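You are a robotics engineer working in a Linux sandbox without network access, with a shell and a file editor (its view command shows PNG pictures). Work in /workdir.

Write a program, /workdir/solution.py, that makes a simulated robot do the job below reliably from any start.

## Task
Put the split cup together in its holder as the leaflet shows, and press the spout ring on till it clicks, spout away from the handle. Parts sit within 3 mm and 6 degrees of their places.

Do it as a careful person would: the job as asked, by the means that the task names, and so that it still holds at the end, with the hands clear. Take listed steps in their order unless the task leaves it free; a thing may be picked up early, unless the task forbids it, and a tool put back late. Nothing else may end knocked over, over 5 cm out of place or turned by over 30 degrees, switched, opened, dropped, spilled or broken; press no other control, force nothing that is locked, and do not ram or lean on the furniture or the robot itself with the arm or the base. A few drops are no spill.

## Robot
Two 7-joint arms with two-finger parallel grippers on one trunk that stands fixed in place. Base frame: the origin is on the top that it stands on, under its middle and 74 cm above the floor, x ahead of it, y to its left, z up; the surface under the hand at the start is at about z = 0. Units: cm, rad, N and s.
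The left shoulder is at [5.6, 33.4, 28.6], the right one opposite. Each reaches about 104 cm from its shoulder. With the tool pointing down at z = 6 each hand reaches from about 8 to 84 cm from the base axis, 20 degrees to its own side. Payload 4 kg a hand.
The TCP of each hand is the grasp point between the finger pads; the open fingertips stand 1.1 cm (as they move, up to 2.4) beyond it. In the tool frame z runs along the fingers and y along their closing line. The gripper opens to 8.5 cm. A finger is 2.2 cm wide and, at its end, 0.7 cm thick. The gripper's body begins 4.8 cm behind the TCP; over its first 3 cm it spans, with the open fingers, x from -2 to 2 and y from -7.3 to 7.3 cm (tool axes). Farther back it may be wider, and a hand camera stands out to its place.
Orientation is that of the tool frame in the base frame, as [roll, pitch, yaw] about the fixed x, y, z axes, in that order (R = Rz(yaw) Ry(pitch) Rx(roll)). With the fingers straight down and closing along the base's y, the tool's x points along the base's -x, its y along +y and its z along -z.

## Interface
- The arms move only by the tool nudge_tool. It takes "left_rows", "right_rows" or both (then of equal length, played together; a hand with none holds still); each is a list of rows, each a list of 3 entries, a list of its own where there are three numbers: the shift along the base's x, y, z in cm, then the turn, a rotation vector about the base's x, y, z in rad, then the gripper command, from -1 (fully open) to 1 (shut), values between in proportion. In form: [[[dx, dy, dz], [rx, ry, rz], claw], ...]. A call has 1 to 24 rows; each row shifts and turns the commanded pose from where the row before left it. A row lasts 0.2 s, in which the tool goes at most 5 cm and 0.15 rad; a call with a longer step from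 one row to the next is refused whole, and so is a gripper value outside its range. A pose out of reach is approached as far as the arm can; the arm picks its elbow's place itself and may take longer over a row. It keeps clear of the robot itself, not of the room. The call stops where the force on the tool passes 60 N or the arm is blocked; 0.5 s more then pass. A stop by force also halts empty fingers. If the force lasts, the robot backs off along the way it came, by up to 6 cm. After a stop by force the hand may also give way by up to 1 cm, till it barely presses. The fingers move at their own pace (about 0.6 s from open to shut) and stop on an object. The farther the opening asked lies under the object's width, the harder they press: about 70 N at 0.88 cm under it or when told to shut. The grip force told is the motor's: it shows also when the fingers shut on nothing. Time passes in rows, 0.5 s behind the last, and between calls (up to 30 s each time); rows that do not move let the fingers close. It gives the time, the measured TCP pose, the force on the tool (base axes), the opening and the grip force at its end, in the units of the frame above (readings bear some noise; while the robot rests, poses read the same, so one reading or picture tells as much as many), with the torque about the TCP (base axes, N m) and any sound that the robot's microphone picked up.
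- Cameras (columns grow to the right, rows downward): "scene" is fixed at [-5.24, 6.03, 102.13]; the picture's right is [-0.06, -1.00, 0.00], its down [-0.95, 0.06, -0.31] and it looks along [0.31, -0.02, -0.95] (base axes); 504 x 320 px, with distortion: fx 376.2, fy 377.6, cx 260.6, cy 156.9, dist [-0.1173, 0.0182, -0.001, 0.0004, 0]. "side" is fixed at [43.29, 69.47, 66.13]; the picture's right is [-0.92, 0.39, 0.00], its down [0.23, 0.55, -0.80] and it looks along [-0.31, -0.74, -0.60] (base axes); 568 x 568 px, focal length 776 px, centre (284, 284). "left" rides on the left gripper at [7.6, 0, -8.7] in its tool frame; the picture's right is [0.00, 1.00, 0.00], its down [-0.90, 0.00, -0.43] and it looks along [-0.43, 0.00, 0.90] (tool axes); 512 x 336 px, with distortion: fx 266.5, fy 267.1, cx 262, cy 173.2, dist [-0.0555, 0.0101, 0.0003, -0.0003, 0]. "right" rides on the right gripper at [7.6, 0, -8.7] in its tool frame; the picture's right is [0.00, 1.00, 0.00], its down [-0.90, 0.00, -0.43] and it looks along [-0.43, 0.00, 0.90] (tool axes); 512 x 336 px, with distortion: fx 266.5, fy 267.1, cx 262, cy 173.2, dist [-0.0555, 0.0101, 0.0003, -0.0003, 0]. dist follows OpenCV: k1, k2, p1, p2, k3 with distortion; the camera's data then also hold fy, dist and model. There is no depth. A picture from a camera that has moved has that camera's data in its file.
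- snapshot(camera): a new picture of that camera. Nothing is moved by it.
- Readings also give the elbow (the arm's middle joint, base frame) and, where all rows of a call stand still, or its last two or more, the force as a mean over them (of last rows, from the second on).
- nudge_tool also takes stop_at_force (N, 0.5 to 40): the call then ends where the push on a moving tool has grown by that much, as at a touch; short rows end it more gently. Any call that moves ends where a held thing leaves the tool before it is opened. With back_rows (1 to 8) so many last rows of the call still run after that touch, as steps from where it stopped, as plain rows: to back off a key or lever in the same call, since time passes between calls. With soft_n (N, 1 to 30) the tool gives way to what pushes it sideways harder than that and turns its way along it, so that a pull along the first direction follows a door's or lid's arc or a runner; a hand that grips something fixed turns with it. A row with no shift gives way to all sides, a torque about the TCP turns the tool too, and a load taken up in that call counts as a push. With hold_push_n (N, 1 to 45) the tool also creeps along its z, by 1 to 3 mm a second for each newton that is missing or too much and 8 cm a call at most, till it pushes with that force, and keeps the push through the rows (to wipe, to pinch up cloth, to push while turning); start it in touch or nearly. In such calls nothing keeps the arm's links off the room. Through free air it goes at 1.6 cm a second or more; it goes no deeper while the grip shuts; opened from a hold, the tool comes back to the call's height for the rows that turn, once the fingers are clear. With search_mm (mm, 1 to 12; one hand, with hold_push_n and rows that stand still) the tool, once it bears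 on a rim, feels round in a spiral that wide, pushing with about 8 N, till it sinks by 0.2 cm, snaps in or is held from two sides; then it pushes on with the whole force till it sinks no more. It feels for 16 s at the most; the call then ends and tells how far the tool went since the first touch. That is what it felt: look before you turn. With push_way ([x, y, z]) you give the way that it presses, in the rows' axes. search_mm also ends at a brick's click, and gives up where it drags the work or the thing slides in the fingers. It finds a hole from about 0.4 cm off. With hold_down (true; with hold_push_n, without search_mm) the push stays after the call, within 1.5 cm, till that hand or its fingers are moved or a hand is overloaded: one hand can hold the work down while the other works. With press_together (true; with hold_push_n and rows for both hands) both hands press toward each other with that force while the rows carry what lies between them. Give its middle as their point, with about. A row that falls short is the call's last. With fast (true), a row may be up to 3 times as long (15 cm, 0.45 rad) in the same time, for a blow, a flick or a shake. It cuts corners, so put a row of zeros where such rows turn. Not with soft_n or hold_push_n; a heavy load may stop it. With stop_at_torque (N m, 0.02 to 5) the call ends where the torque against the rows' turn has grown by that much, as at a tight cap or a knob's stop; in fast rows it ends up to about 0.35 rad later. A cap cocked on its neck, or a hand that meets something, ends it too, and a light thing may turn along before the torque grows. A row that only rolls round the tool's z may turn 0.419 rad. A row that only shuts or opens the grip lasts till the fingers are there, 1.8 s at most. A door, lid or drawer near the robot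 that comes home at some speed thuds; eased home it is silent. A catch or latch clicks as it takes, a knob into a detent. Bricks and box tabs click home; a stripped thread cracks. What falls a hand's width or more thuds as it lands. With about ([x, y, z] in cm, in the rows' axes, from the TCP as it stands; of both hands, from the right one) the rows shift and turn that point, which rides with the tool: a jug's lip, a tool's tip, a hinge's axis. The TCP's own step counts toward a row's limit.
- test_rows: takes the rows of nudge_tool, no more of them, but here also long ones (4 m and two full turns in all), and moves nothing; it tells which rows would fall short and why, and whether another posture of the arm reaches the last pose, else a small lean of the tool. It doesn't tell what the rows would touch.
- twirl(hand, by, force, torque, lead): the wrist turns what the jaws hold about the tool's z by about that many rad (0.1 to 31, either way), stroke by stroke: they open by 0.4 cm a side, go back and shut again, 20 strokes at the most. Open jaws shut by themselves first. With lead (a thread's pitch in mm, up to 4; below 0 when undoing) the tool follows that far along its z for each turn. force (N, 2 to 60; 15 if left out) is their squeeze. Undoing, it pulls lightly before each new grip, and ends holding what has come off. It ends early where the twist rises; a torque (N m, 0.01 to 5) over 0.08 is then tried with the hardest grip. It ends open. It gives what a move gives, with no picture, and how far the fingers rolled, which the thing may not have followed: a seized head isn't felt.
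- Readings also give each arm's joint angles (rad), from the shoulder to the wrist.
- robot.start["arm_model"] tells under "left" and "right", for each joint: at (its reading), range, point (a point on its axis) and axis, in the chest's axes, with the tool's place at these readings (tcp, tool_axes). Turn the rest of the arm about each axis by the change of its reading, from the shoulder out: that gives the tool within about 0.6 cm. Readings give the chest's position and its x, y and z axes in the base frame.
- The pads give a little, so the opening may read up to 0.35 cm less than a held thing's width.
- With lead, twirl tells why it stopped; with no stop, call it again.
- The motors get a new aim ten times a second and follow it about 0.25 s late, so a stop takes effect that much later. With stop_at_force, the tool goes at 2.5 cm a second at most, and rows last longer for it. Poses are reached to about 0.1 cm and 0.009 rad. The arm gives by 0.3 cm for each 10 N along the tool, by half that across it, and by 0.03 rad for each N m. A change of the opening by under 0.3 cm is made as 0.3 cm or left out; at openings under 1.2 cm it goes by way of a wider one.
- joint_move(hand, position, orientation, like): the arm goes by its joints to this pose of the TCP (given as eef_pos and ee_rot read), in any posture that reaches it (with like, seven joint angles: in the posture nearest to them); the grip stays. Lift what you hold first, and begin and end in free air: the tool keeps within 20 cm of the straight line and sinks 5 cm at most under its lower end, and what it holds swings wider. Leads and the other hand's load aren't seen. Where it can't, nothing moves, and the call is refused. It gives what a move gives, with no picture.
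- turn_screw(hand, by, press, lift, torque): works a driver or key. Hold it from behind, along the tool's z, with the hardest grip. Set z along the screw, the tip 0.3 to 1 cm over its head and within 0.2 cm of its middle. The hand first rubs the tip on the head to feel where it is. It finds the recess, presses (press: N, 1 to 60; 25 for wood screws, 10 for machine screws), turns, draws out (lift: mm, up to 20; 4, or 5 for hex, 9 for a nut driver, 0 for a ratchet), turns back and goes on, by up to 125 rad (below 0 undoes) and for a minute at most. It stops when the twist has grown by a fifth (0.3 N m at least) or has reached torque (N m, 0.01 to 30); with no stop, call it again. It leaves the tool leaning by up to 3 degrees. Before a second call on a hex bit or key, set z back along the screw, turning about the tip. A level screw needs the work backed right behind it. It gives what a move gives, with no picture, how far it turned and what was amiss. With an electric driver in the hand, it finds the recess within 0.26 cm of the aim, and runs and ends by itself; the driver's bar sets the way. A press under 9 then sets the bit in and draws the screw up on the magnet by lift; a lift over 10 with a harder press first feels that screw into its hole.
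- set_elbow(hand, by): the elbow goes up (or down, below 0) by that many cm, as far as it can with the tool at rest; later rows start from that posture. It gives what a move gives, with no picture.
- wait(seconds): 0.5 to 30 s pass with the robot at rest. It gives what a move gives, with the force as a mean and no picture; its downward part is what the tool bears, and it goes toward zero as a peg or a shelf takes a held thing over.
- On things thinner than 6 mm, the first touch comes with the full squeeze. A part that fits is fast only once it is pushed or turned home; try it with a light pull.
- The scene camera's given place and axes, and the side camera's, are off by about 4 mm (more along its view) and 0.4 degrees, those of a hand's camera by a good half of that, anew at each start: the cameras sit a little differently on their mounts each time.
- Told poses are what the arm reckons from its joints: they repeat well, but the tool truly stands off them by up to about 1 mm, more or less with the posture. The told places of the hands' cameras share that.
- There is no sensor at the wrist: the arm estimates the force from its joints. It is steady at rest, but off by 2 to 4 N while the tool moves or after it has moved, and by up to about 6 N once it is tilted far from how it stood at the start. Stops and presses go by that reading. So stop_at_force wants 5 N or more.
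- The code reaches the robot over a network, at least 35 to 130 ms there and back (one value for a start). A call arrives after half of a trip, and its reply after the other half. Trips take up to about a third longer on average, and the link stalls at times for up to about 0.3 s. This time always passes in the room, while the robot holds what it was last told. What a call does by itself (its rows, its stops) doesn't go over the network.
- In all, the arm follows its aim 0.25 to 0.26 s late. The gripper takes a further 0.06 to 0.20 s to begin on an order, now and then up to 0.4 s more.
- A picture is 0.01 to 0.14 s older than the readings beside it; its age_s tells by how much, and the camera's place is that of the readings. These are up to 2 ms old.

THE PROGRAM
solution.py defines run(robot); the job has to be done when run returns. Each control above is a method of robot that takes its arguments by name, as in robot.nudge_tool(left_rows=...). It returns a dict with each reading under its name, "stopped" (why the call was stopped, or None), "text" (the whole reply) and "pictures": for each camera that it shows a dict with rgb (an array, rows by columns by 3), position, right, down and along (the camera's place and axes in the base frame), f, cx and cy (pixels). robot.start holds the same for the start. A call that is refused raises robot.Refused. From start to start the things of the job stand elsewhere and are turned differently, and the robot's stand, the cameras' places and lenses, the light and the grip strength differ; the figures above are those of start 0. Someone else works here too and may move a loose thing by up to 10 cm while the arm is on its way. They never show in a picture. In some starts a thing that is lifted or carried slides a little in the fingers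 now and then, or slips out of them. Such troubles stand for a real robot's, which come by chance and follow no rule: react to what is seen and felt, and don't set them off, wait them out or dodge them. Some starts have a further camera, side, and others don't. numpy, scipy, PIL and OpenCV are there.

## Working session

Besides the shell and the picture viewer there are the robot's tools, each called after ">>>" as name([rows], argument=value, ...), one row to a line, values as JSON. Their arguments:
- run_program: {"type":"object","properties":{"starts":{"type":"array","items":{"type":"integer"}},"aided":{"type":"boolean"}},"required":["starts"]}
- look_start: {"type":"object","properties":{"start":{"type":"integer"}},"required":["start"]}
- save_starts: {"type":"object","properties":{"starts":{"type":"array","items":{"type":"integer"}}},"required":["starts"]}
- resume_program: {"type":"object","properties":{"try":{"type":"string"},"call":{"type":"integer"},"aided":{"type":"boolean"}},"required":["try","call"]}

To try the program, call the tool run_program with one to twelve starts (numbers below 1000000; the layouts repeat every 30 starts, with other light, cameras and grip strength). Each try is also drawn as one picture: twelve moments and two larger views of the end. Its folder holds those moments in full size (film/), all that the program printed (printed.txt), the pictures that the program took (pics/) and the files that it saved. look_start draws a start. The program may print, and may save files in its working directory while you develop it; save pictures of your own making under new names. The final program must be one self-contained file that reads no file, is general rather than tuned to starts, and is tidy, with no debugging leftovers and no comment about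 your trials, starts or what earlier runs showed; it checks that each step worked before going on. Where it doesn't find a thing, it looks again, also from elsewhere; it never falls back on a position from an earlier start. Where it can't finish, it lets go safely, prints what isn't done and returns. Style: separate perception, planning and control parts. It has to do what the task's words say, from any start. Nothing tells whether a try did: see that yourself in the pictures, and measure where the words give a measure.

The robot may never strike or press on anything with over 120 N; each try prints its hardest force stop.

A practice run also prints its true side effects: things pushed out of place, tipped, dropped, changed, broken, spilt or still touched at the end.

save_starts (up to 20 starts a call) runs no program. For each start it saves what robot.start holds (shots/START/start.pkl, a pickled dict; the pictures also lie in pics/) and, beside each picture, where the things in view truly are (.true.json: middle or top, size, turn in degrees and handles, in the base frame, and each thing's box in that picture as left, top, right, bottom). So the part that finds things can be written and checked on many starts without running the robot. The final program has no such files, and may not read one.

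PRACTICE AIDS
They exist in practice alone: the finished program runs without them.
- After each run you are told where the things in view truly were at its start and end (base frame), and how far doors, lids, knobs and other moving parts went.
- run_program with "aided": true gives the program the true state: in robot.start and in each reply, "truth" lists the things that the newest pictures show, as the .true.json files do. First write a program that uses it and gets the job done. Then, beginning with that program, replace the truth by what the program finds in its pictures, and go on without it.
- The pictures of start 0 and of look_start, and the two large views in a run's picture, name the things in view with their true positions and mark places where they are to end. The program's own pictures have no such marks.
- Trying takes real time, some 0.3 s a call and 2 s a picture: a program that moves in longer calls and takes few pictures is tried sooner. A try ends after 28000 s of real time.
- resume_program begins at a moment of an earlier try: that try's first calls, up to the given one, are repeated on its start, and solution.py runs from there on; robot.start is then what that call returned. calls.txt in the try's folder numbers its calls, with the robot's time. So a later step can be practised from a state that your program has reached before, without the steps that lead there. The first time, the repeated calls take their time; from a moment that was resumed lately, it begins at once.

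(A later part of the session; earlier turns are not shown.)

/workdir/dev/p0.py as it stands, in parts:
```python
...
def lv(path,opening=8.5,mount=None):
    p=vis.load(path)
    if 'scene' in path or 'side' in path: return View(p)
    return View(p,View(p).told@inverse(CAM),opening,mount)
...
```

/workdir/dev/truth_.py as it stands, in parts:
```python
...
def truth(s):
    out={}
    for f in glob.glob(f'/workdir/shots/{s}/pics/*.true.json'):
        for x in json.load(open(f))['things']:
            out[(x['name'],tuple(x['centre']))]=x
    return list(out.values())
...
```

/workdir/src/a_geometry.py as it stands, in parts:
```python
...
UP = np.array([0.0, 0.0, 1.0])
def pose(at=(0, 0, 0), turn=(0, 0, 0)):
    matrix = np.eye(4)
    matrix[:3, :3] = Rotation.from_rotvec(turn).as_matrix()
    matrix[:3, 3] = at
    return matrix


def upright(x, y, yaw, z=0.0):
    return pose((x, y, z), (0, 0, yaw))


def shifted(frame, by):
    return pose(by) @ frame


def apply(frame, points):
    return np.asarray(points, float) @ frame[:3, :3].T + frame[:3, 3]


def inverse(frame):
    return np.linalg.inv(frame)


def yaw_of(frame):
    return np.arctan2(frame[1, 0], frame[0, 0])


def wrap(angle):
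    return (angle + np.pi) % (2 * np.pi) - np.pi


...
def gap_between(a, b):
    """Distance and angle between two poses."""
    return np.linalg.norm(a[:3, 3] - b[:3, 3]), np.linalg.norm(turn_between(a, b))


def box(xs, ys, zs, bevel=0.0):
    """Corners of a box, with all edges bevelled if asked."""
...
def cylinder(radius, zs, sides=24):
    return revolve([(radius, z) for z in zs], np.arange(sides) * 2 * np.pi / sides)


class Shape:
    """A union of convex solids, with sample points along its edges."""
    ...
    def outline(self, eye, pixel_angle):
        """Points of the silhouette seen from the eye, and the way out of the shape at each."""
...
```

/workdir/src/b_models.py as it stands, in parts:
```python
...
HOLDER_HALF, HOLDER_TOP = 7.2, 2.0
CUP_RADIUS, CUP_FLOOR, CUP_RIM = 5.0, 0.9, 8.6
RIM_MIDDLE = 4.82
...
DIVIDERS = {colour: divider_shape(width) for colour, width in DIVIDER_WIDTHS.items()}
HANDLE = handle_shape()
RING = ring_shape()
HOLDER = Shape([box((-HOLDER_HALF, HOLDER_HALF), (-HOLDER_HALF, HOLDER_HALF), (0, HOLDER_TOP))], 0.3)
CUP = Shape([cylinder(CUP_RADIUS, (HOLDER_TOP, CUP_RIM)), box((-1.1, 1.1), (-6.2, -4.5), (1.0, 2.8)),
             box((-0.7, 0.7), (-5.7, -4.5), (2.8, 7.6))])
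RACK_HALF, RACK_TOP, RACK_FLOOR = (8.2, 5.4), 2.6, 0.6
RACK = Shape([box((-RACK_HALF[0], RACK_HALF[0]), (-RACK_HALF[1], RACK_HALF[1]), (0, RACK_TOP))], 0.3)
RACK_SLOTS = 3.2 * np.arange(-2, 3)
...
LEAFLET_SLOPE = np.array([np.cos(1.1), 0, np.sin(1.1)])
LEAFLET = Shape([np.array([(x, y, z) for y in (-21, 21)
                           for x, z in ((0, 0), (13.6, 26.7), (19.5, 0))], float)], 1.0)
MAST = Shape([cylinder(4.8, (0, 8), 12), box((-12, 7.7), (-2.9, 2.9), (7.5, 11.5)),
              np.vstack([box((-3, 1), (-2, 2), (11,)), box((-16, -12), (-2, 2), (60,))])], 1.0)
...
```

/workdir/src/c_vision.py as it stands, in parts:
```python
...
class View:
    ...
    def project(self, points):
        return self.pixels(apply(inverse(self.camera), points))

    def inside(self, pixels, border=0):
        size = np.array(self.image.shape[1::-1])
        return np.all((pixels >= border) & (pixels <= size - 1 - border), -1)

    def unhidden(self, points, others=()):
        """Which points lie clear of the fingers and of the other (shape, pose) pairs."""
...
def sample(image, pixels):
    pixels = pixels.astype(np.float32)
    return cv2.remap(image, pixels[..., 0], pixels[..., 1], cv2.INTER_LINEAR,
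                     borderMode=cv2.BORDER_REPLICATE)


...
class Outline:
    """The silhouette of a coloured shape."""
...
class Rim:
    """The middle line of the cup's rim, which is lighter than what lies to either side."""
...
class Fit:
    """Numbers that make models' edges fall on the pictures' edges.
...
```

>>> run_program(starts=[21,22,23,24,25,26,27,28,29])

```text
start 21: the program ran to its end; ended at 26 s after 20 calls; force stops 0; side effects: none; picture: runs/010_start21/film.png
truly, at the start (base frame, cm): medium divider middle [25.4, 29.3, 5.4], turned -162.0 degrees; narrow divider middle [19.3, 27.3, 5.4], turned -162.0 degrees; wide divider middle [28.4, 30.2, 5.4], turned -162.0 degrees; medium divider middle [31.5, 31.2, 5.4], turned -162.0 degrees; narrow divider middle [22.4, 28.3, 5.4], turned -162.0 degrees; cup handle middle [40.7, -12.8, 2.4], turned 63.0 degrees; spout ring middle [31.7, -29.5, 1.2], turned -150.0 degrees; split cup middle [35.0, 4.4, 4.6], turned -180.0 degrees; cup leaflet middle [57.6, 5.4, 13.3], turned -81.0 degrees; divider rack middle [25.4, 29.3, 1.3], turned -72.0 degrees
truly, at the end (base frame, cm): medium divider middle [25.4, 29.3, 5.4], turned -162.0 degrees; narrow divider middle [19.3, 27.3, 5.4], turned -162.0 degrees; wide divider middle [28.4, 30.2, 5.4], turned -162.0 degrees; medium divider middle [31.5, 31.2, 5.4], turned -162.0 degrees; narrow divider middle [22.4, 28.3, 5.4], turned -162.0 degrees; cup handle middle [40.7, -12.8, 2.4], turned 63.0 degrees; spout ring middle [31.7, -29.5, 1.2], turned -150.0 degrees; divider rack middle [25.4, 29.3, 1.3], turned -72.0 degrees

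start 22: the program ran to its end; ended at 33 s after 21 calls; force stops 0; side effects: none; picture: runs/010_start22/film.png
truly, at the start (base frame, cm): medium divider middle [25.7, 19.7, 5.4], turned -148.0 degrees; narrow divider middle [20.2, 16.3, 5.4], turned -148.0 degrees; wide divider middle [28.4, 21.4, 5.4], turned -148.0 degrees; medium divider middle [31.1, 23.1, 5.4], turned -148.0 degrees; narrow divider middle [22.9, 18.0, 5.4], turned -148.0 degrees; cup handle middle [44.0, 6.7, 2.4], turned -82.0 degrees; spout ring middle [35.3, -18.8, 1.2], turned -34.0 degrees; split cup middle [30.0, -0.6, 4.6], turned -180.0 degrees; cup leaflet middle [59.0, -4.9, 13.3], turned -88.0 degrees; divider rack middle [25.7, 19.7, 1.3], turned -58.0 degrees
truly, at the end (base frame, cm): medium divider middle [25.7, 19.7, 5.4], turned -148.0 degrees; narrow divider middle [20.2, 16.3, 5.4], turned -148.0 degrees; wide divider middle [28.4, 21.4, 5.4], turned -148.0 degrees; medium divider middle [31.1, 23.1, 5.4], turned -148.0 degrees; narrow divider middle [22.9, 18.0, 5.4], turned -148.0 degrees; cup handle middle [44.0, 6.7, 2.4], turned -82.0 degrees; spout ring middle [35.3, -18.8, 1.2], turned -34.0 degrees; divider rack middle [25.7, 19.7, 1.3], turned -58.0 degrees

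start 23: the program ran to its end; ended at 28 s after 20 calls; force stops 0; side effects: none; picture: runs/010_start23/film.png
truly, at the start (base frame, cm): medium divider middle [29.6, 23.4, 5.4], turned -180.0 degrees; narrow divider middle [23.2, 23.3, 5.4], turned -180.0 degrees; wide divider middle [32.8, 23.4, 5.4], turned -180.0 degrees; medium divider middle [36.0, 23.4, 5.4], turned -180.0 degrees; narrow divider middle [26.4, 23.4, 5.4], turned -180.0 degrees; cup handle middle [8.4, -16.0, 2.4], turned -72.0 degrees; spout ring middle [29.5, -21.0, 1.2], turned -149.0 degrees; cup leaflet middle [51.7, -0.1, 13.3], turned -95.0 degrees; split cup middle [25.0, 4.4, 4.6], turned -180.0 degrees; divider rack middle [29.6, 23.4, 1.3], turned -90.0 degrees
truly, at the end (base frame, cm): medium divider middle [29.6, 23.4, 5.4], turned -180.0 degrees; narrow divider middle [23.2, 23.3, 5.4], turned -180.0 degrees; wide divider middle [32.8, 23.4, 5.4], turned -180.0 degrees; medium divider middle [36.0, 23.4, 5.4], turned -180.0 degrees; narrow divider middle [26.4, 23.4, 5.4], turned -180.0 degrees; cup handle middle [8.4, -16.0, 2.4], turned -72.0 degrees; spout ring middle [29.5, -21.0, 1.2], turned -149.0 degrees; divider rack middle [29.6, 23.4, 1.3], turned -90.0 degrees

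start 24: the program ran to its end; ended at 34 s after 21 calls; force stops 0; side effects: none; picture: runs/010_start24/film.png
truly, at the start (base frame, cm): medium divider middle [24.0, 13.6, 5.4], turned 151.0 degrees; narrow divider middle [18.4, 16.7, 5.4], turned 151.0 degrees; wide divider middle [26.8, 12.0, 5.4], turned 151.0 degrees; medium divider middle [29.6, 10.5, 5.4], turned 151.0 degrees; narrow divider middle [21.2, 15.1, 5.4], turned 151.0 degrees; cup handle middle [42.5, 0.1, 2.4], turned -121.0 degrees; spout ring middle [38.7, -25.5, 1.2], turned 85.0 degrees; cup leaflet middle [59.9, 0.3, 13.3], turned -89.0 degrees; split cup middle [30.0, -5.6, 4.6], turned -180.0 degrees; divider rack middle [24.0, 13.6, 1.3], turned -119.0 degrees
truly, at the end (base frame, cm): medium divider middle [24.0, 13.6, 5.4], turned 151.0 degrees; narrow divider middle [18.4, 16.7, 5.4], turned 151.0 degrees; wide divider middle [26.8, 12.0, 5.4], turned 151.0 degrees; medium divider middle [29.6, 10.5, 5.4], turned 151.0 degrees; narrow divider middle [21.2, 15.1, 5.4], turned 151.0 degrees; cup handle middle [42.5, 0.1, 2.4], turned -121.0 degrees; spout ring middle [38.7, -25.5, 1.2], turned 85.0 degrees

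start 25: the program ran to its end; ended at 28 s after 20 calls; force stops 0; side effects: none; picture: runs/010_start25/film.png
truly, at the start (base frame, cm): medium divider middle [31.9, 21.7, 5.4], turned -170.0 degrees; narrow divider middle [25.7, 20.6, 5.4], turned -170.0 degrees; wide divider middle [35.1, 22.3, 5.4], turned -170.0 degrees; medium divider middle [38.2, 22.9, 5.4], turned -170.0 degrees; narrow divider middle [28.8, 21.2, 5.4], turned -170.0 degrees; cup handle middle [36.2, -19.2, 2.4], turned -62.0 degrees; spout ring middle [21.9, -23.2, 1.2], turned 21.0 degrees; split cup middle [30.0, -0.6, 4.6], turned -180.0 degrees; cup leaflet middle [57.3, 5.8, 13.3], turned -95.0 degrees; divider rack middle [31.9, 21.7, 1.3], turned -80.0 degrees
truly, at the end (base frame, cm): medium divider middle [31.9, 21.7, 5.4], turned -170.0 degrees; narrow divider middle [25.7, 20.6, 5.4], turned -170.0 degrees; wide divider middle [35.1, 22.3, 5.4], turned -170.0 degrees; medium divider middle [38.2, 22.9, 5.4], turned -170.0 degrees; narrow divider middle [28.8, 21.2, 5.4], turned -170.0 degrees; cup handle middle [36.2, -19.2, 2.4], turned -62.0 degrees; spout ring middle [21.9, -23.2, 1.2], turned 21.0 degrees; divider rack middle [31.9, 21.7, 1.3], turned -80.0 degrees

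start 26: the program ran to its end; ended at 32 s after 21 calls; force stops 0; side effects: none; picture: runs/010_start26/film.png
truly, at the start (base frame, cm): medium divider middle [9.2, 14.7, 5.4], turned 172.0 degrees; narrow divider middle [2.9, 15.5, 5.4], turned 172.0 degrees; wide divider middle [12.4, 14.2, 5.4], turned 172.0 degrees; medium divider middle [15.6, 13.8, 5.4], turned 172.0 degrees; narrow divider middle [6.0, 15.1, 5.4], turned 172.0 degrees; cup handle middle [22.7, -12.9, 2.4], turned 88.0 degrees; spout ring middle [27.8, -29.2, 1.2], turned -73.0 degrees; cup leaflet middle [41.0, 6.7, 13.3], turned -79.0 degrees; split cup middle [15.0, -0.6, 4.6], turned -180.0 degrees
truly, at the end (base frame, cm): medium divider middle [9.2, 14.7, 5.4], turned 172.0 degrees; narrow divider middle [2.9, 15.5, 5.4], turned 172.0 degrees; wide divider middle [12.4, 14.2, 5.4], turned 172.0 degrees; medium divider middle [15.6, 13.8, 5.4], turned 172.0 degrees; narrow divider middle [6.0, 15.1, 5.4], turned 172.0 degrees; cup handle middle [22.7, -12.9, 2.4], turned 88.0 degrees; spout ring middle [27.8, -29.2, 1.2], turned -73.0 degrees

start 27: the program ran to its end; ended at 27 s after 20 calls; force stops 0; side effects: none; picture: runs/010_start27/film.png
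truly, at the start (base frame, cm): medium divider middle [23.9, 25.3, 5.4], turned 155.0 degrees; narrow divider middle [18.1, 28.0, 5.4], turned 155.0 degrees; wide divider middle [26.8, 24.0, 5.4], turned 155.0 degrees; medium divider middle [29.7, 22.6, 5.4], turned 155.0 degrees; narrow divider middle [21.0, 26.7, 5.4], turned 155.0 degrees; cup handle middle [37.2, -11.8, 2.4], turned 10.0 degrees; spout ring middle [23.0, -23.5, 1.2], turned 176.0 degrees; cup leaflet middle [54.9, 0.0, 13.3], turned -90.0 degrees; split cup middle [25.0, -0.6, 4.6], turned -180.0 degrees; divider rack middle [23.9, 25.3, 1.3], turned -115.0 degrees
truly, at the end (base frame, cm): medium divider middle [23.9, 25.3, 5.4], turned 155.0 degrees; narrow divider middle [18.1, 28.0, 5.4], turned 155.0 degrees; wide divider middle [26.8, 24.0, 5.4], turned 155.0 degrees; medium divider middle [29.7, 22.6, 5.4], turned 155.0 degrees; narrow divider middle [21.0, 26.7, 5.4], turned 155.0 degrees; cup handle middle [37.2, -11.8, 2.4], turned 10.0 degrees; spout ring middle [23.0, -23.5, 1.2], turned 176.0 degrees; divider rack middle [23.9, 25.3, 1.3], turned -115.0 degrees

start 28: the program ran to its end; ended at 26 s after 20 calls; force stops 0; side effects: none; picture: runs/010_start28/film.png
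truly, at the start (base frame, cm): medium divider middle [21.7, 18.0, 5.4], turned -168.0 degrees; narrow divider middle [15.4, 16.7, 5.4], turned -168.0 degrees; wide divider middle [24.8, 18.7, 5.4], turned -168.0 degrees; medium divider middle [27.9, 19.3, 5.4], turned -168.0 degrees; narrow divider middle [18.5, 17.4, 5.4], turned -168.0 degrees; cup handle middle [3.0, -19.4, 2.4], turned 144.0 degrees; spout ring middle [26.2, -20.9, 1.2], turned -124.0 degrees; cup leaflet middle [48.4, 7.3, 13.3], turned -85.0 degrees; split cup middle [20.0, -0.6, 4.6], turned -180.0 degrees; divider rack middle [21.7, 18.0, 1.3], turned -78.0 degrees
truly, at the end (base frame, cm): medium divider middle [21.7, 18.0, 5.4], turned -168.0 degrees; narrow divider middle [15.4, 16.7, 5.4], turned -168.0 degrees; wide divider middle [24.8, 18.7, 5.4], turned -168.0 degrees; medium divider middle [27.9, 19.3, 5.4], turned -168.0 degrees; narrow divider middle [18.5, 17.4, 5.4], turned -168.0 degrees; cup handle middle [3.0, -19.4, 2.4], turned 144.0 degrees; spout ring middle [26.2, -20.9, 1.2], turned -124.0 degrees

start 29: the program ran to its end; ended at 33 s after 21 calls; force stops 0; side effects: none; picture: runs/010_start29/film.png
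truly, at the start (base frame, cm): medium divider middle [28.2, 18.3, 5.4], turned -158.0 degrees; narrow divider middle [22.3, 15.9, 5.4], turned -158.0 degrees; wide divider middle [31.2, 19.4, 5.4], turned -158.0 degrees; medium divider middle [34.2, 20.6, 5.4], turned -158.0 degrees; narrow divider middle [25.2, 17.1, 5.4], turned -158.0 degrees; cup handle middle [23.0, -31.5, 2.4], turned -90.0 degrees; spout ring middle [41.8, -20.7, 1.2], turned -178.0 degrees; split cup middle [35.0, -5.6, 4.6], turned -180.0 degrees; cup leaflet middle [65.5, -1.1, 13.3], turned -91.0 degrees; divider rack middle [28.2, 18.3, 1.3], turned -68.0 degrees
truly, at the end (base frame, cm): medium divider middle [28.2, 18.3, 5.4], turned -158.0 degrees; narrow divider middle [22.3, 15.9, 5.4], turned -158.0 degrees; wide divider middle [31.2, 19.4, 5.4], turned -158.0 degrees; medium divider middle [34.2, 20.6, 5.4], turned -158.0 degrees; narrow divider middle [25.2, 17.1, 5.4], turned -158.0 degrees; cup handle middle [23.0, -31.5, 2.4], turned -90.0 degrees; spout ring middle [41.8, -20.7, 1.2], turned -178.0 degrees; divider rack middle [28.2, 18.3, 1.3], turned -68.0 degrees
```

```bash
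cd /workdir; python3 - <<'E'
p='src/c_vision.py'; s=open(p).read()
s=s.replace('''    def inside(self''','''    def on_level(self, pixels, height):
        """The points at this height that the pixels show, and their depths."""
        matrix = np.array([[self.focal[0], 0, self.centre[0]], [0, self.focal[1], self.centre[1]], [0, 0, 1]])
        rays = cv2.undistortPoints(np.reshape(pixels, (-1, 1, 2)).astype(float), matrix, self.lens)[:, 0]
        rays = np.column_stack([rays, np.ones(len(rays))]) @ self.camera[:3, :3].T
        depths = (height - self.camera[2, 3]) / np.minimum(rays[:, 2], -1e-3)
        return self.camera[:3, 3] + rays * depths[:, None], depths

    def inside(self''')
open(p,'w').write(s)
E
cat > src/d_finding.py <<'E'


# --- Finding things anywhere on the table. ---------------------------------------------

TABLE_LOW, TABLE_HIGH = np.array([-8.0, -55.0]), np.array([68.0, 55.0])

# Coloured spots of the leaflet's print: along its y, and up the sheet.
LEAFLET_SPOTS = {"teal": [(12.7, 10.4), (12.7, 8.8), (11.2, 13.4), (5.3, 7.5), (7.3, 9.0), (-4.3, 7.1),
                          (-1.2, 8.3), (-7.2, 8.6), (-9.1, 8.9), (-11.3, 6.6), (-17.4, 6.6), (-14.4, 3.8),
                          (-14.4, 9.4)],
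                 "yellow": [(6.0, 21.2), (4.2, 22.3)], "pink": [(-4.0, 21.5), (-6.0, 22.0)],
                 "blue": [(-14.2, 21.8), (-15.6, 20.6)]}


def leaflet_match(views, places, blur):
    """How well the print is seen for each (x, y, yaw) of the leaflet."""
    cos, sin = np.cos(places[:, 2:]), np.sin(places[:, 2:])
    total = np.zeros(len(places))
    for colour, spots in LEAFLET_SPOTS.items():
        x, y, z = np.array([LEAFLET_SLOPE * up + (0, along, 0) for along, up in spots]).T
        points = np.stack([places[:, :1] + cos * x - sin * y, places[:, 1:2] + sin * x + cos * y,
                           z + 0 * cos], -1)
        for view in views:
            spread = blur * view.focal[0] / view.camera[2, 3]
            seen = np.sqrt(cv2.GaussianBlur(view.colour(colour), (0, 0), spread).clip(0))
            pixels = view.project(points)
            total += np.sum(sample(seen, pixels) * view.inside(pixels), 1)
    return total


def find_leaflet(views):
    def best_of(xs, ys, yaws, blur):
        places = np.stack(np.meshgrid(xs, ys, yaws), -1).reshape(-1, 3)
        match = leaflet_match(views, places, blur)
        return places[match.argmax()], match.max()

    (x, y, yaw), _ = best_of(np.arange(20, 70, 1.4), np.arange(-35, 35, 1.4), np.arange(-0.6, 0.61, 0.1), 0.8)
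    steps = np.linspace(-1, 1, 11)
    (x, y, yaw), match = best_of(x + 1.5 * steps, y + 1.5 * steps, yaw + 0.12 * steps, 0.35)
    return upright(x, y, yaw) if match > 9 else None


def patches(view, colour, height, least_area, others):
    """Patches of a colour over the table: middle point, pixels a cm and half size in pixels."""
    _, _, stats, _ = cv2.connectedComponentsWithStats(
        cv2.morphologyEx((view.colour(colour) > 0.5).astype(np.uint8), cv2.MORPH_CLOSE, np.ones((3, 3))))
    if len(stats) < 2:
        return []
    halves = stats[1:, 2:4] / 2
    points, depths = view.on_level(stats[1:, :2] + halves - 0.5, height)
    scales = view.focal[0] / depths
    keep = (stats[1:, 4] / scales ** 2 > least_area) & view.unhidden(points, others)
    keep &= np.all((points[:, :2] > TABLE_LOW) & (points[:, :2] < TABLE_HIGH), 1)
    return list(zip(points[keep], scales[keep], halves[keep]))


def slide_outline(view, shape, frame, tint, scale, half):
    """The best level shift of a placed shape's outline over a colour map, and its contrast."""
    points, _, out = shape.outline(apply(inverse(frame), view.camera[:3, 3]), 1 / view.focal[0])
    middle = apply(frame, (shape.low + shape.high) / 2)
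    centre = view.project(middle)
    offset = max(0.28, 1.4 / scale)
    inner, outer = (view.project(apply(frame, points + side * offset * out)) - centre for side in (-1, 1))
    if len(points) < 10 or np.abs(outer).max() > 300:
        return 0.0, frame
    radius = np.abs(np.vstack([inner, outer])).max(0).astype(int) + 2
    kernel = np.zeros(2 * radius[::-1] + 1, np.float32)
    for pixels, sign in ((inner, 1), (outer, -1)):
        np.add.at(kernel, tuple((pixels + radius).round().astype(int).T[::-1]), sign / len(points))
    play = (np.abs(half - radius) + 1.5 * scale).astype(int)
    window = cv2.getRectSubPix(tint, tuple(2 * (radius + play) + 1), tuple(centre))
    _, contrast, _, best = cv2.minMaxLoc(cv2.matchTemplate(window, kernel, cv2.TM_CCORR))
    found, _ = view.on_level(centre + best - play, middle[2])
    return contrast, shifted(frame, found[0] - middle)


def guess_poses(view, shape, colour, rests, least_area, others, near=None):
    """(contrast, pose) guesses for a shape that rests in one of these poses, shifted over the table."""
    guesses = []
    middle = (shape.low + shape.high) / 2
    for point, scale, half in patches(view, colour, apply(rests[0], middle)[2], least_area, others):
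        if near is not None and np.linalg.norm(point[:2] - near[:2]) > 16:
            continue
        tint = cv2.GaussianBlur(view.colour(colour), (0, 0), max(0.6, 0.15 * scale))
        for rest in rests:
            frame = shifted(rest, (point - apply(rest, middle)) * (1, 1, 0))
            guesses.append(slide_outline(view, shape, frame, tint, scale, half))
    return guesses


def turned(rest, span=2 * np.pi, step=0.175):
    count = int(round(span / step))
    return [upright(0, 0, span * n / count) @ rest for n in range(count)]


def best_distinct(rated, count, alike):
    """The best (merit, pose) pairs, leaving out those that are like a better one."""
    kept = []
    for merit, frame in sorted(rated, key=lambda pair: -pair[0]):
        if len(kept) < count and not any(alike(*gap_between(frame, other)) for _, other in kept):
            kept.append((merit, frame))
    return kept


def fit_resting(models, views, frame, spread=(1.0, 1.0, 0.15), reaches=(5, 3, 2)):
    """Shift and turn a resting thing to fit the views: the share of its edges found, and its pose."""
    items = [(model, view) for model in models for view in views]

    def place(x):
        moved = pose((x[0], x[1], 0)) @ pose(frame[:3, 3], x[2] * UP) @ pose(-frame[:3, 3]) @ frame
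        return [(moved, view.camera) for _, view in items]

    fit = Fit(items, place, spread, reaches)
    expected = sum(match.expected for match in fit.matches)
    return fit.count.sum() / max(expected, 40), fit.places[0][0]


def find_resting(views, shape, colour, rests, least_area, others, near=None):
    """(merit, pose) pairs for a shape on the table, the best first."""
    guesses = [guess for view in views
               for guess in guess_poses(view, shape, colour, rests, least_area, others, near)]
    guesses = best_distinct([guess for guess in guesses if guess[0] > 0.2], 6,
                            lambda distance, angle: distance < 2 and angle < 0.4)
    fits = [fit_resting([Outline(shape, colour, others)], views, frame) for _, frame in guesses]
    return best_distinct(fits, 3, lambda distance, angle: distance < 1.5)


def find_cup(views, others):
    """The cup's pose: its holder gives the place, the block under its rail the direction."""
    found = []
    for _, holder in find_resting(views, HOLDER, "wood", turned(np.eye(4), np.pi / 2), 25, others):
        models = [Outline(HOLDER, "wood", others + [(CUP, holder)]), Rim()]
        found.append(fit_resting(models, views, holder))
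    merit, holder = max(found, key=lambda pair: pair[0], default=(0, None))
    if merit < 0.4:
        return None

    def wood_at_block(cup):
        points = apply(cup, [(x, -5.95, 2.8) for x in (-0.7, 0, 0.7)])
        body = [(CUP_BODY, cup)]
        shares = [sample(view.colour("wood"), view.project(points)[None]).mean() for view in views
                  if view.inside(view.project(points)).all() and view.unhidden(points, body).all()]
        return np.mean(shares) if shares else 0.5

    return min(turned(np.eye(4), step=np.pi / 2), key=lambda quarter: wood_at_block(holder @ quarter)), holder
E
python3 - <<'E'
p='/workdir/src/d_finding.py'; s=open(p).read()
s=s.replace('''    return min(turned(np.eye(4), step=np.pi / 2), key=lambda quarter: wood_at_block(holder @ quarter)), holder
''','''    return min((holder @ quarter for quarter in turned(np.eye(4), step=np.pi / 2)), key=wood_at_block)


def find_rack(views, others, near=None):
    found = find_resting(views, RACK, "wood", turned(np.eye(4), np.pi), 12, others, near)
    return found[0][1] if found and found[0][0] > 0.3 else None


def find_racked(views, rack, colour):
    """(merit, pose) pairs for dividers of this colour in the rack's slots, the best first."""
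    model = Outline(DIVIDERS[colour], colour, above=RACK_TOP)
    fits = [fit_resting([model], views, rack @ pose((x, 0, RACK_FLOOR)), (0.2, 0.3, 0.02), (4, 2))
            for x in RACK_SLOTS]
    return sorted(fits, key=lambda pair: -pair[0])
''')
open(p,'w').write(s)
p='/workdir/src/b_models.py'; s=open(p).read()
s=s.replace("CUP_RADIUS, CUP_FLOOR, CUP_RIM = 5.0, 0.9, 8.6","CUP_RADIUS, CUP_FLOOR, CUP_RIM = 5.0, 1.0, 8.6")
s=s.replace('''CUP = Shape([cylinder(CUP_RADIUS, (HOLDER_TOP, CUP_RIM)), box((-1.1, 1.1), (-6.2, -4.5), (1.0, 2.8)),
             box((-0.7, 0.7), (-5.7, -4.5), (2.8, 7.6))])
''','''CUP_BODY = Shape([cylinder(CUP_RADIUS, (HOLDER_TOP, CUP_RIM))], 0.5)
CUP = Shape(CUP_BODY.solids + [box((-1.1, 1.1), (-6.2, -4.5), (1.0, 2.8)),
                               box((-0.7, 0.7), (-5.7, -4.5), (2.8, 7.6))], 0.5)
''')
open(p,'w').write(s)
E
cat > dev/t7.py <<'E'
from p0 import *
def vec(T): return np.concatenate([T[:3, 3], np.degrees(Rotation.from_matrix(T[:3, :3]).as_rotvec())]).round(2)
def tr(s):
    out={'div':[]}
    for t in TR.truth(s):
        c=t['centre']; a=np.radians(t['yaw']); n=t['name']
        if 'leaflet' in n: out['leaflet']=upright(c[0],c[1],a+np.pi/2)@pose((-9.65,0,0))
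        elif 'split' in n: out['cup']=upright(c[0],c[1]+0.6,0)
        elif 'rack' in n: out['rack']=upright(c[0],c[1],a+np.pi/2)
        elif 'handle' in n: out['handle']=upright(c[0],c[1],a)
        elif 'ring' in n: out['ring']=upright(c[0],c[1],a)@pose((0,0.8,0))
        else: out['div'].append(({'wide':'yellow','medium':'pink','narrow':'blue'}[n.split()[0]],upright(c[0],c[1],a,0.6)))
    return out
def err(a,b,sym=1):
    if a is None or b is None: return '  NONE '
    d=inverse(b)@a; return '%.1f/%.0f'%(np.linalg.norm(d[:2,3]),np.degrees(wrap(sym*yaw_of(d))/sym))
def survey_views(s):
    d=[d for d in glob.glob(f'../runs/0*_start{s}') if d.split('/')[-1][:3] in ('008','009','010')][0]
    return [lv(f) for f in sorted(glob.glob(d+'/pics/*.png')) if '000_' not in f and 'scene' not in f]
if __name__=='__main__':
  for s in map(int,sys.argv[1:]):
    T=tr(s); views=survey_views(s); t=time.time(); ts=[]
    leaf=find_leaflet(views); ts.append(time.time()-t)
    others=[(MAST,np.eye(4))]+([(LEAFLET,leaf)] if leaf is not None else [])
    cup=find_cup(views,others); ts.append(time.time()-t)
    others+=[(CUP,cup),(HOLDER,cup)]
    rack=find_rack(views,others); ts.append(time.time()-t)
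    dv={c:find_racked(views,rack,c) for c in DIVIDERS}; ts.append(time.time()-t)
    ring=find_resting(views,RING,'teal',turned(np.eye(4)),8,others); ts.append(time.time()-t)
    handle=find_resting(views,HANDLE,'teal',turned(np.eye(4)),2,others); ts.append(time.time()-t)
    print(s,'leaf',err(leaf,T['leaflet']),'cup',err(cup,T['cup']),'rack',err(rack,T.get('rack'),2),'ring',err(ring[0][1],T['ring']),[round(float(m),2) for m,_ in ring],'handle',err(handle[0][1],T['handle']),[round(float(m),2) for m,_ in handle],
      ' '.join(c[0]+':'+','.join('%.2f'%m for m,_ in v[:3])+'(%.1f)'%max(min(np.linalg.norm(f[:2,3]-p[:2,3]) for cc,p in T['div'] if cc==c) for _,f in v[:1+(c!='yellow')]) for c,v in dv.items()),np.diff([0]+ts).round(1),flush=True)
E
cd dev; export OMP_NUM_THREADS=1; (python3 t7.py $(seq 0 14) > /tmp/a.txt 2>&1 &  python3 t7.py $(seq 15 29) > /tmp/b.txt 2>&1; wait); cat /tmp/a.txt /tmp/b.txt
```

```text
0 leaf 0.2/1 cup 0.1/0 rack 0.1/-0 ring 0.3/-2 [0.64] handle 0.2/1 [0.66, 0.38] y:0.38,0.00,0.00(0.5) p:0.87,0.60,0.00(0.2) b:0.75,0.62,0.00(0.2) [0.6 1.4 0.9 0.8 9.7 1.9]
1 leaf 29.7/-53 cup 0.2/-0 rack 0.4/-1 ring 40.0/-178 [0.12] handle 28.6/90 [0.24, 0.23, 0.18] y:0.37,0.03,0.01(0.3) p:0.75,0.58,0.02(0.2) b:0.50,0.27,0.00(0.5) [0.5 1.  0.7 0.6 6.7 2.4]
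2 leaf 0.2/0 cup 0.1/-0 rack 0.1/0 ring 0.1/-0 [0.69] handle 0.2/-1 [0.68] y:0.48,0.00,0.00(0.1) p:0.93,0.88,0.00(0.1) b:0.58,0.38,0.00(0.2) [0.4 1.1 0.7 0.6 7.4 1.6]
3 leaf 0.2/0 cup 0.2/0 rack 0.3/1 ring 0.3/-3 [0.61] handle 0.2/3 [0.57, 0.28, 0.17] y:0.78,0.02,0.02(0.4) p:0.82,0.80,0.00(0.5) b:0.85,0.84,0.00(0.4) [ 0.5  1.1  0.7  0.6 15.7  3.4]
4 leaf 0.4/0 cup 0.2/0 rack 0.3/-2 ring 0.3/-0 [0.7] handle 0.2/1 [0.61, 0.31, 0.23] y:0.43,0.02,0.00(0.4) p:0.71,0.64,0.02(0.4) b:0.72,0.59,0.00(0.6) [0.4 1.3 0.8 0.7 9.4 1.8]
5 leaf 0.2/0 cup 0.3/-0 rack 0.2/1 ring 0.1/0 [0.63] handle 0.3/1 [0.56, 0.24, 0.15] y:0.49,0.01,0.00(0.3) p:0.74,0.63,0.00(0.2) b:0.57,0.48,0.00(0.1) [0.4 1.  0.7 0.6 8.1 1.8]
6 leaf 0.4/-1 cup 0.1/0 rack 0.2/1 ring 0.3/1 [0.76] handle 0.1/1 [0.8] y:0.20,0.00,0.00(0.3) p:0.62,0.54,0.00(0.3) b:0.80,0.53,0.00(0.3) [ 0.6  1.5  1.   0.8 11.6  2. ]
7 leaf 0.1/1 cup 0.1/-0 rack 0.1/0 ring 0.1/-0 [0.71] handle 0.1/-1 [0.75, 0.19] y:0.68,0.02,0.00(0.2) p:0.79,0.78,0.03(0.1) b:0.67,0.47,0.00(0.2) [ 0.5  1.1  1.1  0.7 16.3  3.6]
8 leaf 0.2/1 cup 0.1/0 rack 0.3/0 ring 0.1/1 [0.8] handle 0.1/0 [0.7] y:0.47,0.02,0.02(0.2) p:0.56,0.53,0.03(0.3) b:0.83,0.63,0.00(0.3) [ 0.6  1.6  1.   0.8 11.1  1.9]
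9 leaf 0.4/0 cup 0.3/-0 rack 0.1/-0 ring 0.2/0 [0.54] handle 0.4/0 [0.51] y:0.43,0.04,0.00(0.3) p:0.51,0.49,0.00(0.3) b:0.56,0.32,0.00(0.2) [ 0.5  1.1  0.6  0.5 10.6  2. ]
10 leaf 0.4/1 cup 0.3/0 rack 0.0/-0 ring 1.4/1 [0.31] handle 0.6/3 [0.4, 0.22, 0.22] y:0.49,0.04,0.03(0.2) p:0.86,0.59,0.00(0.5) b:0.47,0.35,0.00(0.3) [ 0.5  1.6  0.9  1.  10.4  1.9]
11 leaf 0.3/-0 cup 0.3/0 rack 0.3/-0 ring 0.2/0 [0.7] handle 0.4/-4 [0.6, 0.19, 0.15] y:0.54,0.00,0.00(0.4) p:0.73,0.71,0.03(0.3) b:0.67,0.49,0.00(0.4) [0.6 1.4 0.9 0.7 8.8 1.8]
12 leaf 0.5/1 cup 0.1/0 rack 0.3/1 ring 0.1/-1 [0.66] handle 0.1/-0 [0.55, 0.24, 0.15] y:0.43,0.02,0.00(0.3) p:0.68,0.55,0.03(0.4) b:0.77,0.47,0.00(0.6) [ 0.4  1.2  0.9  0.7 11.8  2.4]
13 leaf 0.6/0 cup 0.2/1 rack 0.1/-1 ring 0.4/1 [0.5] handle 0.0/-8 [0.48, 0.23] y:0.56,0.02,0.01(0.3) p:0.68,0.58,0.00(0.3) b:0.55,0.40,0.00(0.3) [ 0.6  1.2  0.8  0.8 11.1  2.2]
Traceback (most recent call last):
ValueError: not enough values to unpack (expected 2, got 0)

During handling of the above exception, another exception occurred:

Traceback (most recent call last):
  File "/workdir/dev/t7.py", line 27, in <module>
    rack=find_rack(views,others); ts.append(time.time()-t)
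  File "/workdir/src/d_finding.py", line 149, in find_rack
    found = find_resting(views, RACK, "wood", turned(np.eye(4), np.pi), 12, others, near)
  File "/workdir/src/d_finding.py", line 121, in find_resting
    for guess in guess_poses(view, shape, colour, rests, least_area, others, near)]
                 ~~~~~~~~~~~^^^^^^^^^^^^^^^^^^^^^^^^^^^^^^^^^^^^^^^^^^^^^^^^^^^^^^
  File "/workdir/src/d_finding.py", line 81, in guess_poses
    for point, scale, half in patches(view, colour, apply(rests[0], middle)[2], least_area, others):
                              ~~~~~~~^^^^^^^^^^^^^^^^^^^^^^^^^^^^^^^^^^^^^^^^^^^^^^^^^^^^^^^^^^^^^^
  File "/workdir/src/d_finding.py", line 52, in patches
    keep = (stats[1:, 4] / scales ** 2 > least_area) & view.unhidden(points, others)
                                                       ~~~~~~~~~~~~~^^^^^^^^^^^^^^^^
  File "/workdir/src/c_vision.py", line 90, in unhidden
    back = inverse(frame)
  File "/workdir/src/a_geometry.py", line 40, in inverse
    return np.linalg.inv(frame)
           ~~~~~~~~~~~~~^^^^^^^
numpy.linalg.LinAlgError: 0-dimensional array given. Array must be at least two-dimensional
15 leaf 0.1/1 cup 0.2/-0 rack 0.2/0 ring 0.3/1 [0.57] handle 0.2/1 [0.42, 0.28, 0.24] y:0.42,0.01,0.00(0.1) p:0.64,0.61,0.00(0.2) b:0.76,0.58,0.00(0.2) [ 0.6  1.3  1.1  0.9 10.4  1.7]
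16 leaf 0.5/-0 cup 0.2/0 rack 0.3/0 ring 0.2/1 [0.7] handle 0.1/2 [0.6, 0.35, 0.26] y:0.31,0.01,0.00(0.3) p:0.60,0.60,0.00(0.1) b:0.73,0.58,0.00(0.1) [0.4 1.  0.8 0.8 9.  1.7]
17 leaf 0.1/0 cup 0.2/0 rack   NONE  ring 0.1/0 [0.57] handle 0.1/-4 [0.57, 0.25] y:0.29,0.00,0.00(0.2) p:0.57,0.54,0.00(0.2) b:0.56,0.37,0.00(0.4) [ 0.4  1.4  0.4  0.6 10.5  2.6]
18 leaf 0.1/0 cup 0.5/0 rack 0.6/-1 ring 0.5/147 [0.43] handle 0.6/-176 [0.41, 0.2, 0.18] y:0.49,0.00,0.00(0.5) p:0.70,0.55,0.01(0.5) b:0.57,0.52,0.00(0.5) [0.6 1.5 1.  0.9 9.4 2.2]
19 leaf 0.1/1 cup 0.1/0 rack 0.3/-0 ring 0.3/-171 [0.43] handle 0.2/0 [0.62, 0.19] y:0.70,0.00,0.00(0.2) p:0.73,0.70,0.02(0.2) b:0.59,0.45,0.00(0.2) [ 0.5  1.3  0.6  0.7 10.7  2. ]
20 leaf 0.2/1 cup 0.4/-0 rack 0.4/3 ring 0.3/-1 [0.46] handle 0.5/-2 [0.44, 0.28] y:0.26,0.00,0.00(0.2) p:0.66,0.51,0.00(0.7) b:0.40,0.32,0.00(0.4) [0.4 0.9 0.3 0.6 8.4 1.9]
21 leaf 0.2/1 cup 0.0/0 rack 0.1/0 ring 0.1/1 [0.53] handle 0.4/-9 [0.65] y:0.51,0.00,0.00(0.2) p:0.72,0.55,0.00(0.3) b:0.82,0.63,0.00(0.3) [ 0.6  1.6  0.9  1.  17.   3.3]
22 leaf 0.3/1 cup 0.1/0 rack 0.1/-0 ring 0.2/1 [0.59] handle 0.1/0 [0.55] y:0.55,0.00,0.00(0.2) p:0.75,0.71,0.00(0.2) b:0.80,0.65,0.00(0.1) [0.5 1.2 0.7 0.8 8.3 2. ]
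23 leaf 0.1/1 cup 0.4/0 rack 0.3/0 ring 0.3/-3 [0.48] handle 0.5/-1 [0.52, 0.19] y:0.47,0.00,0.00(0.5) p:0.55,0.52,0.00(0.7) b:0.56,0.33,0.00(0.4) [ 0.6  1.4  0.7  0.7 12.2  2.4]
24 leaf 0.3/2 cup 0.2/0 rack 0.2/-0 ring 0.1/3 [0.56] handle 0.3/10 [0.63] y:0.39,0.02,0.00(0.4) p:0.63,0.51,0.00(0.2) b:0.68,0.44,0.00(0.1) [0.4 1.  0.7 0.6 9.4 1.9]
25 leaf 0.5/1 cup 0.2/0 rack 0.2/1 ring 0.2/1 [0.54] handle 0.3/-3 [0.51] y:0.46,0.00,0.00(0.1) p:0.80,0.74,0.00(0.3) b:0.81,0.60,0.00(0.2) [ 0.4  1.2  0.5  0.8 13.   2.3]
26 leaf 0.3/0 cup 0.2/-0 rack   NONE  ring 0.1/0 [0.42] handle 0.4/3 [0.44, 0.26] y:0.57,0.00,0.00(0.2) p:0.68,0.57,0.00(0.2) b:0.56,0.33,0.00(0.3) [ 0.6  1.3  0.8  0.8 10.8  2.1]
27 leaf 0.2/0 cup 0.3/0 rack 0.1/2 ring 0.2/-1 [0.63] handle 0.1/-1 [0.56, 0.32, 0.27] y:0.56,0.02,0.00(0.4) p:0.76,0.73,0.04(0.4) b:0.67,0.50,0.00(0.4) [ 0.5  1.2  0.8  0.6 10.8  2.3]
28 leaf 0.1/-1 cup 0.0/-0 rack 0.1/-0 ring 0.2/-2 [0.67] handle 0.3/-2 [0.82, 0.35] y:0.50,0.00,0.00(0.3) p:0.91,0.85,0.00(0.3) b:0.52,0.52,0.00(0.1) [ 0.5  1.3  0.8  0.8 11.2  2.5]
29 leaf 14.3/-29 cup 0.2/-0 rack 0.1/0 ring 22.1/28 [0.07, 0.06] handle 0.3/-14 [0.55] y:0.48,0.01,0.00(0.2) p:0.55,0.54,0.00(0.6) b:0.55,0.38,0.00(0.4) [0.6 1.4 0.6 0.7 8.5 3.2]
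```

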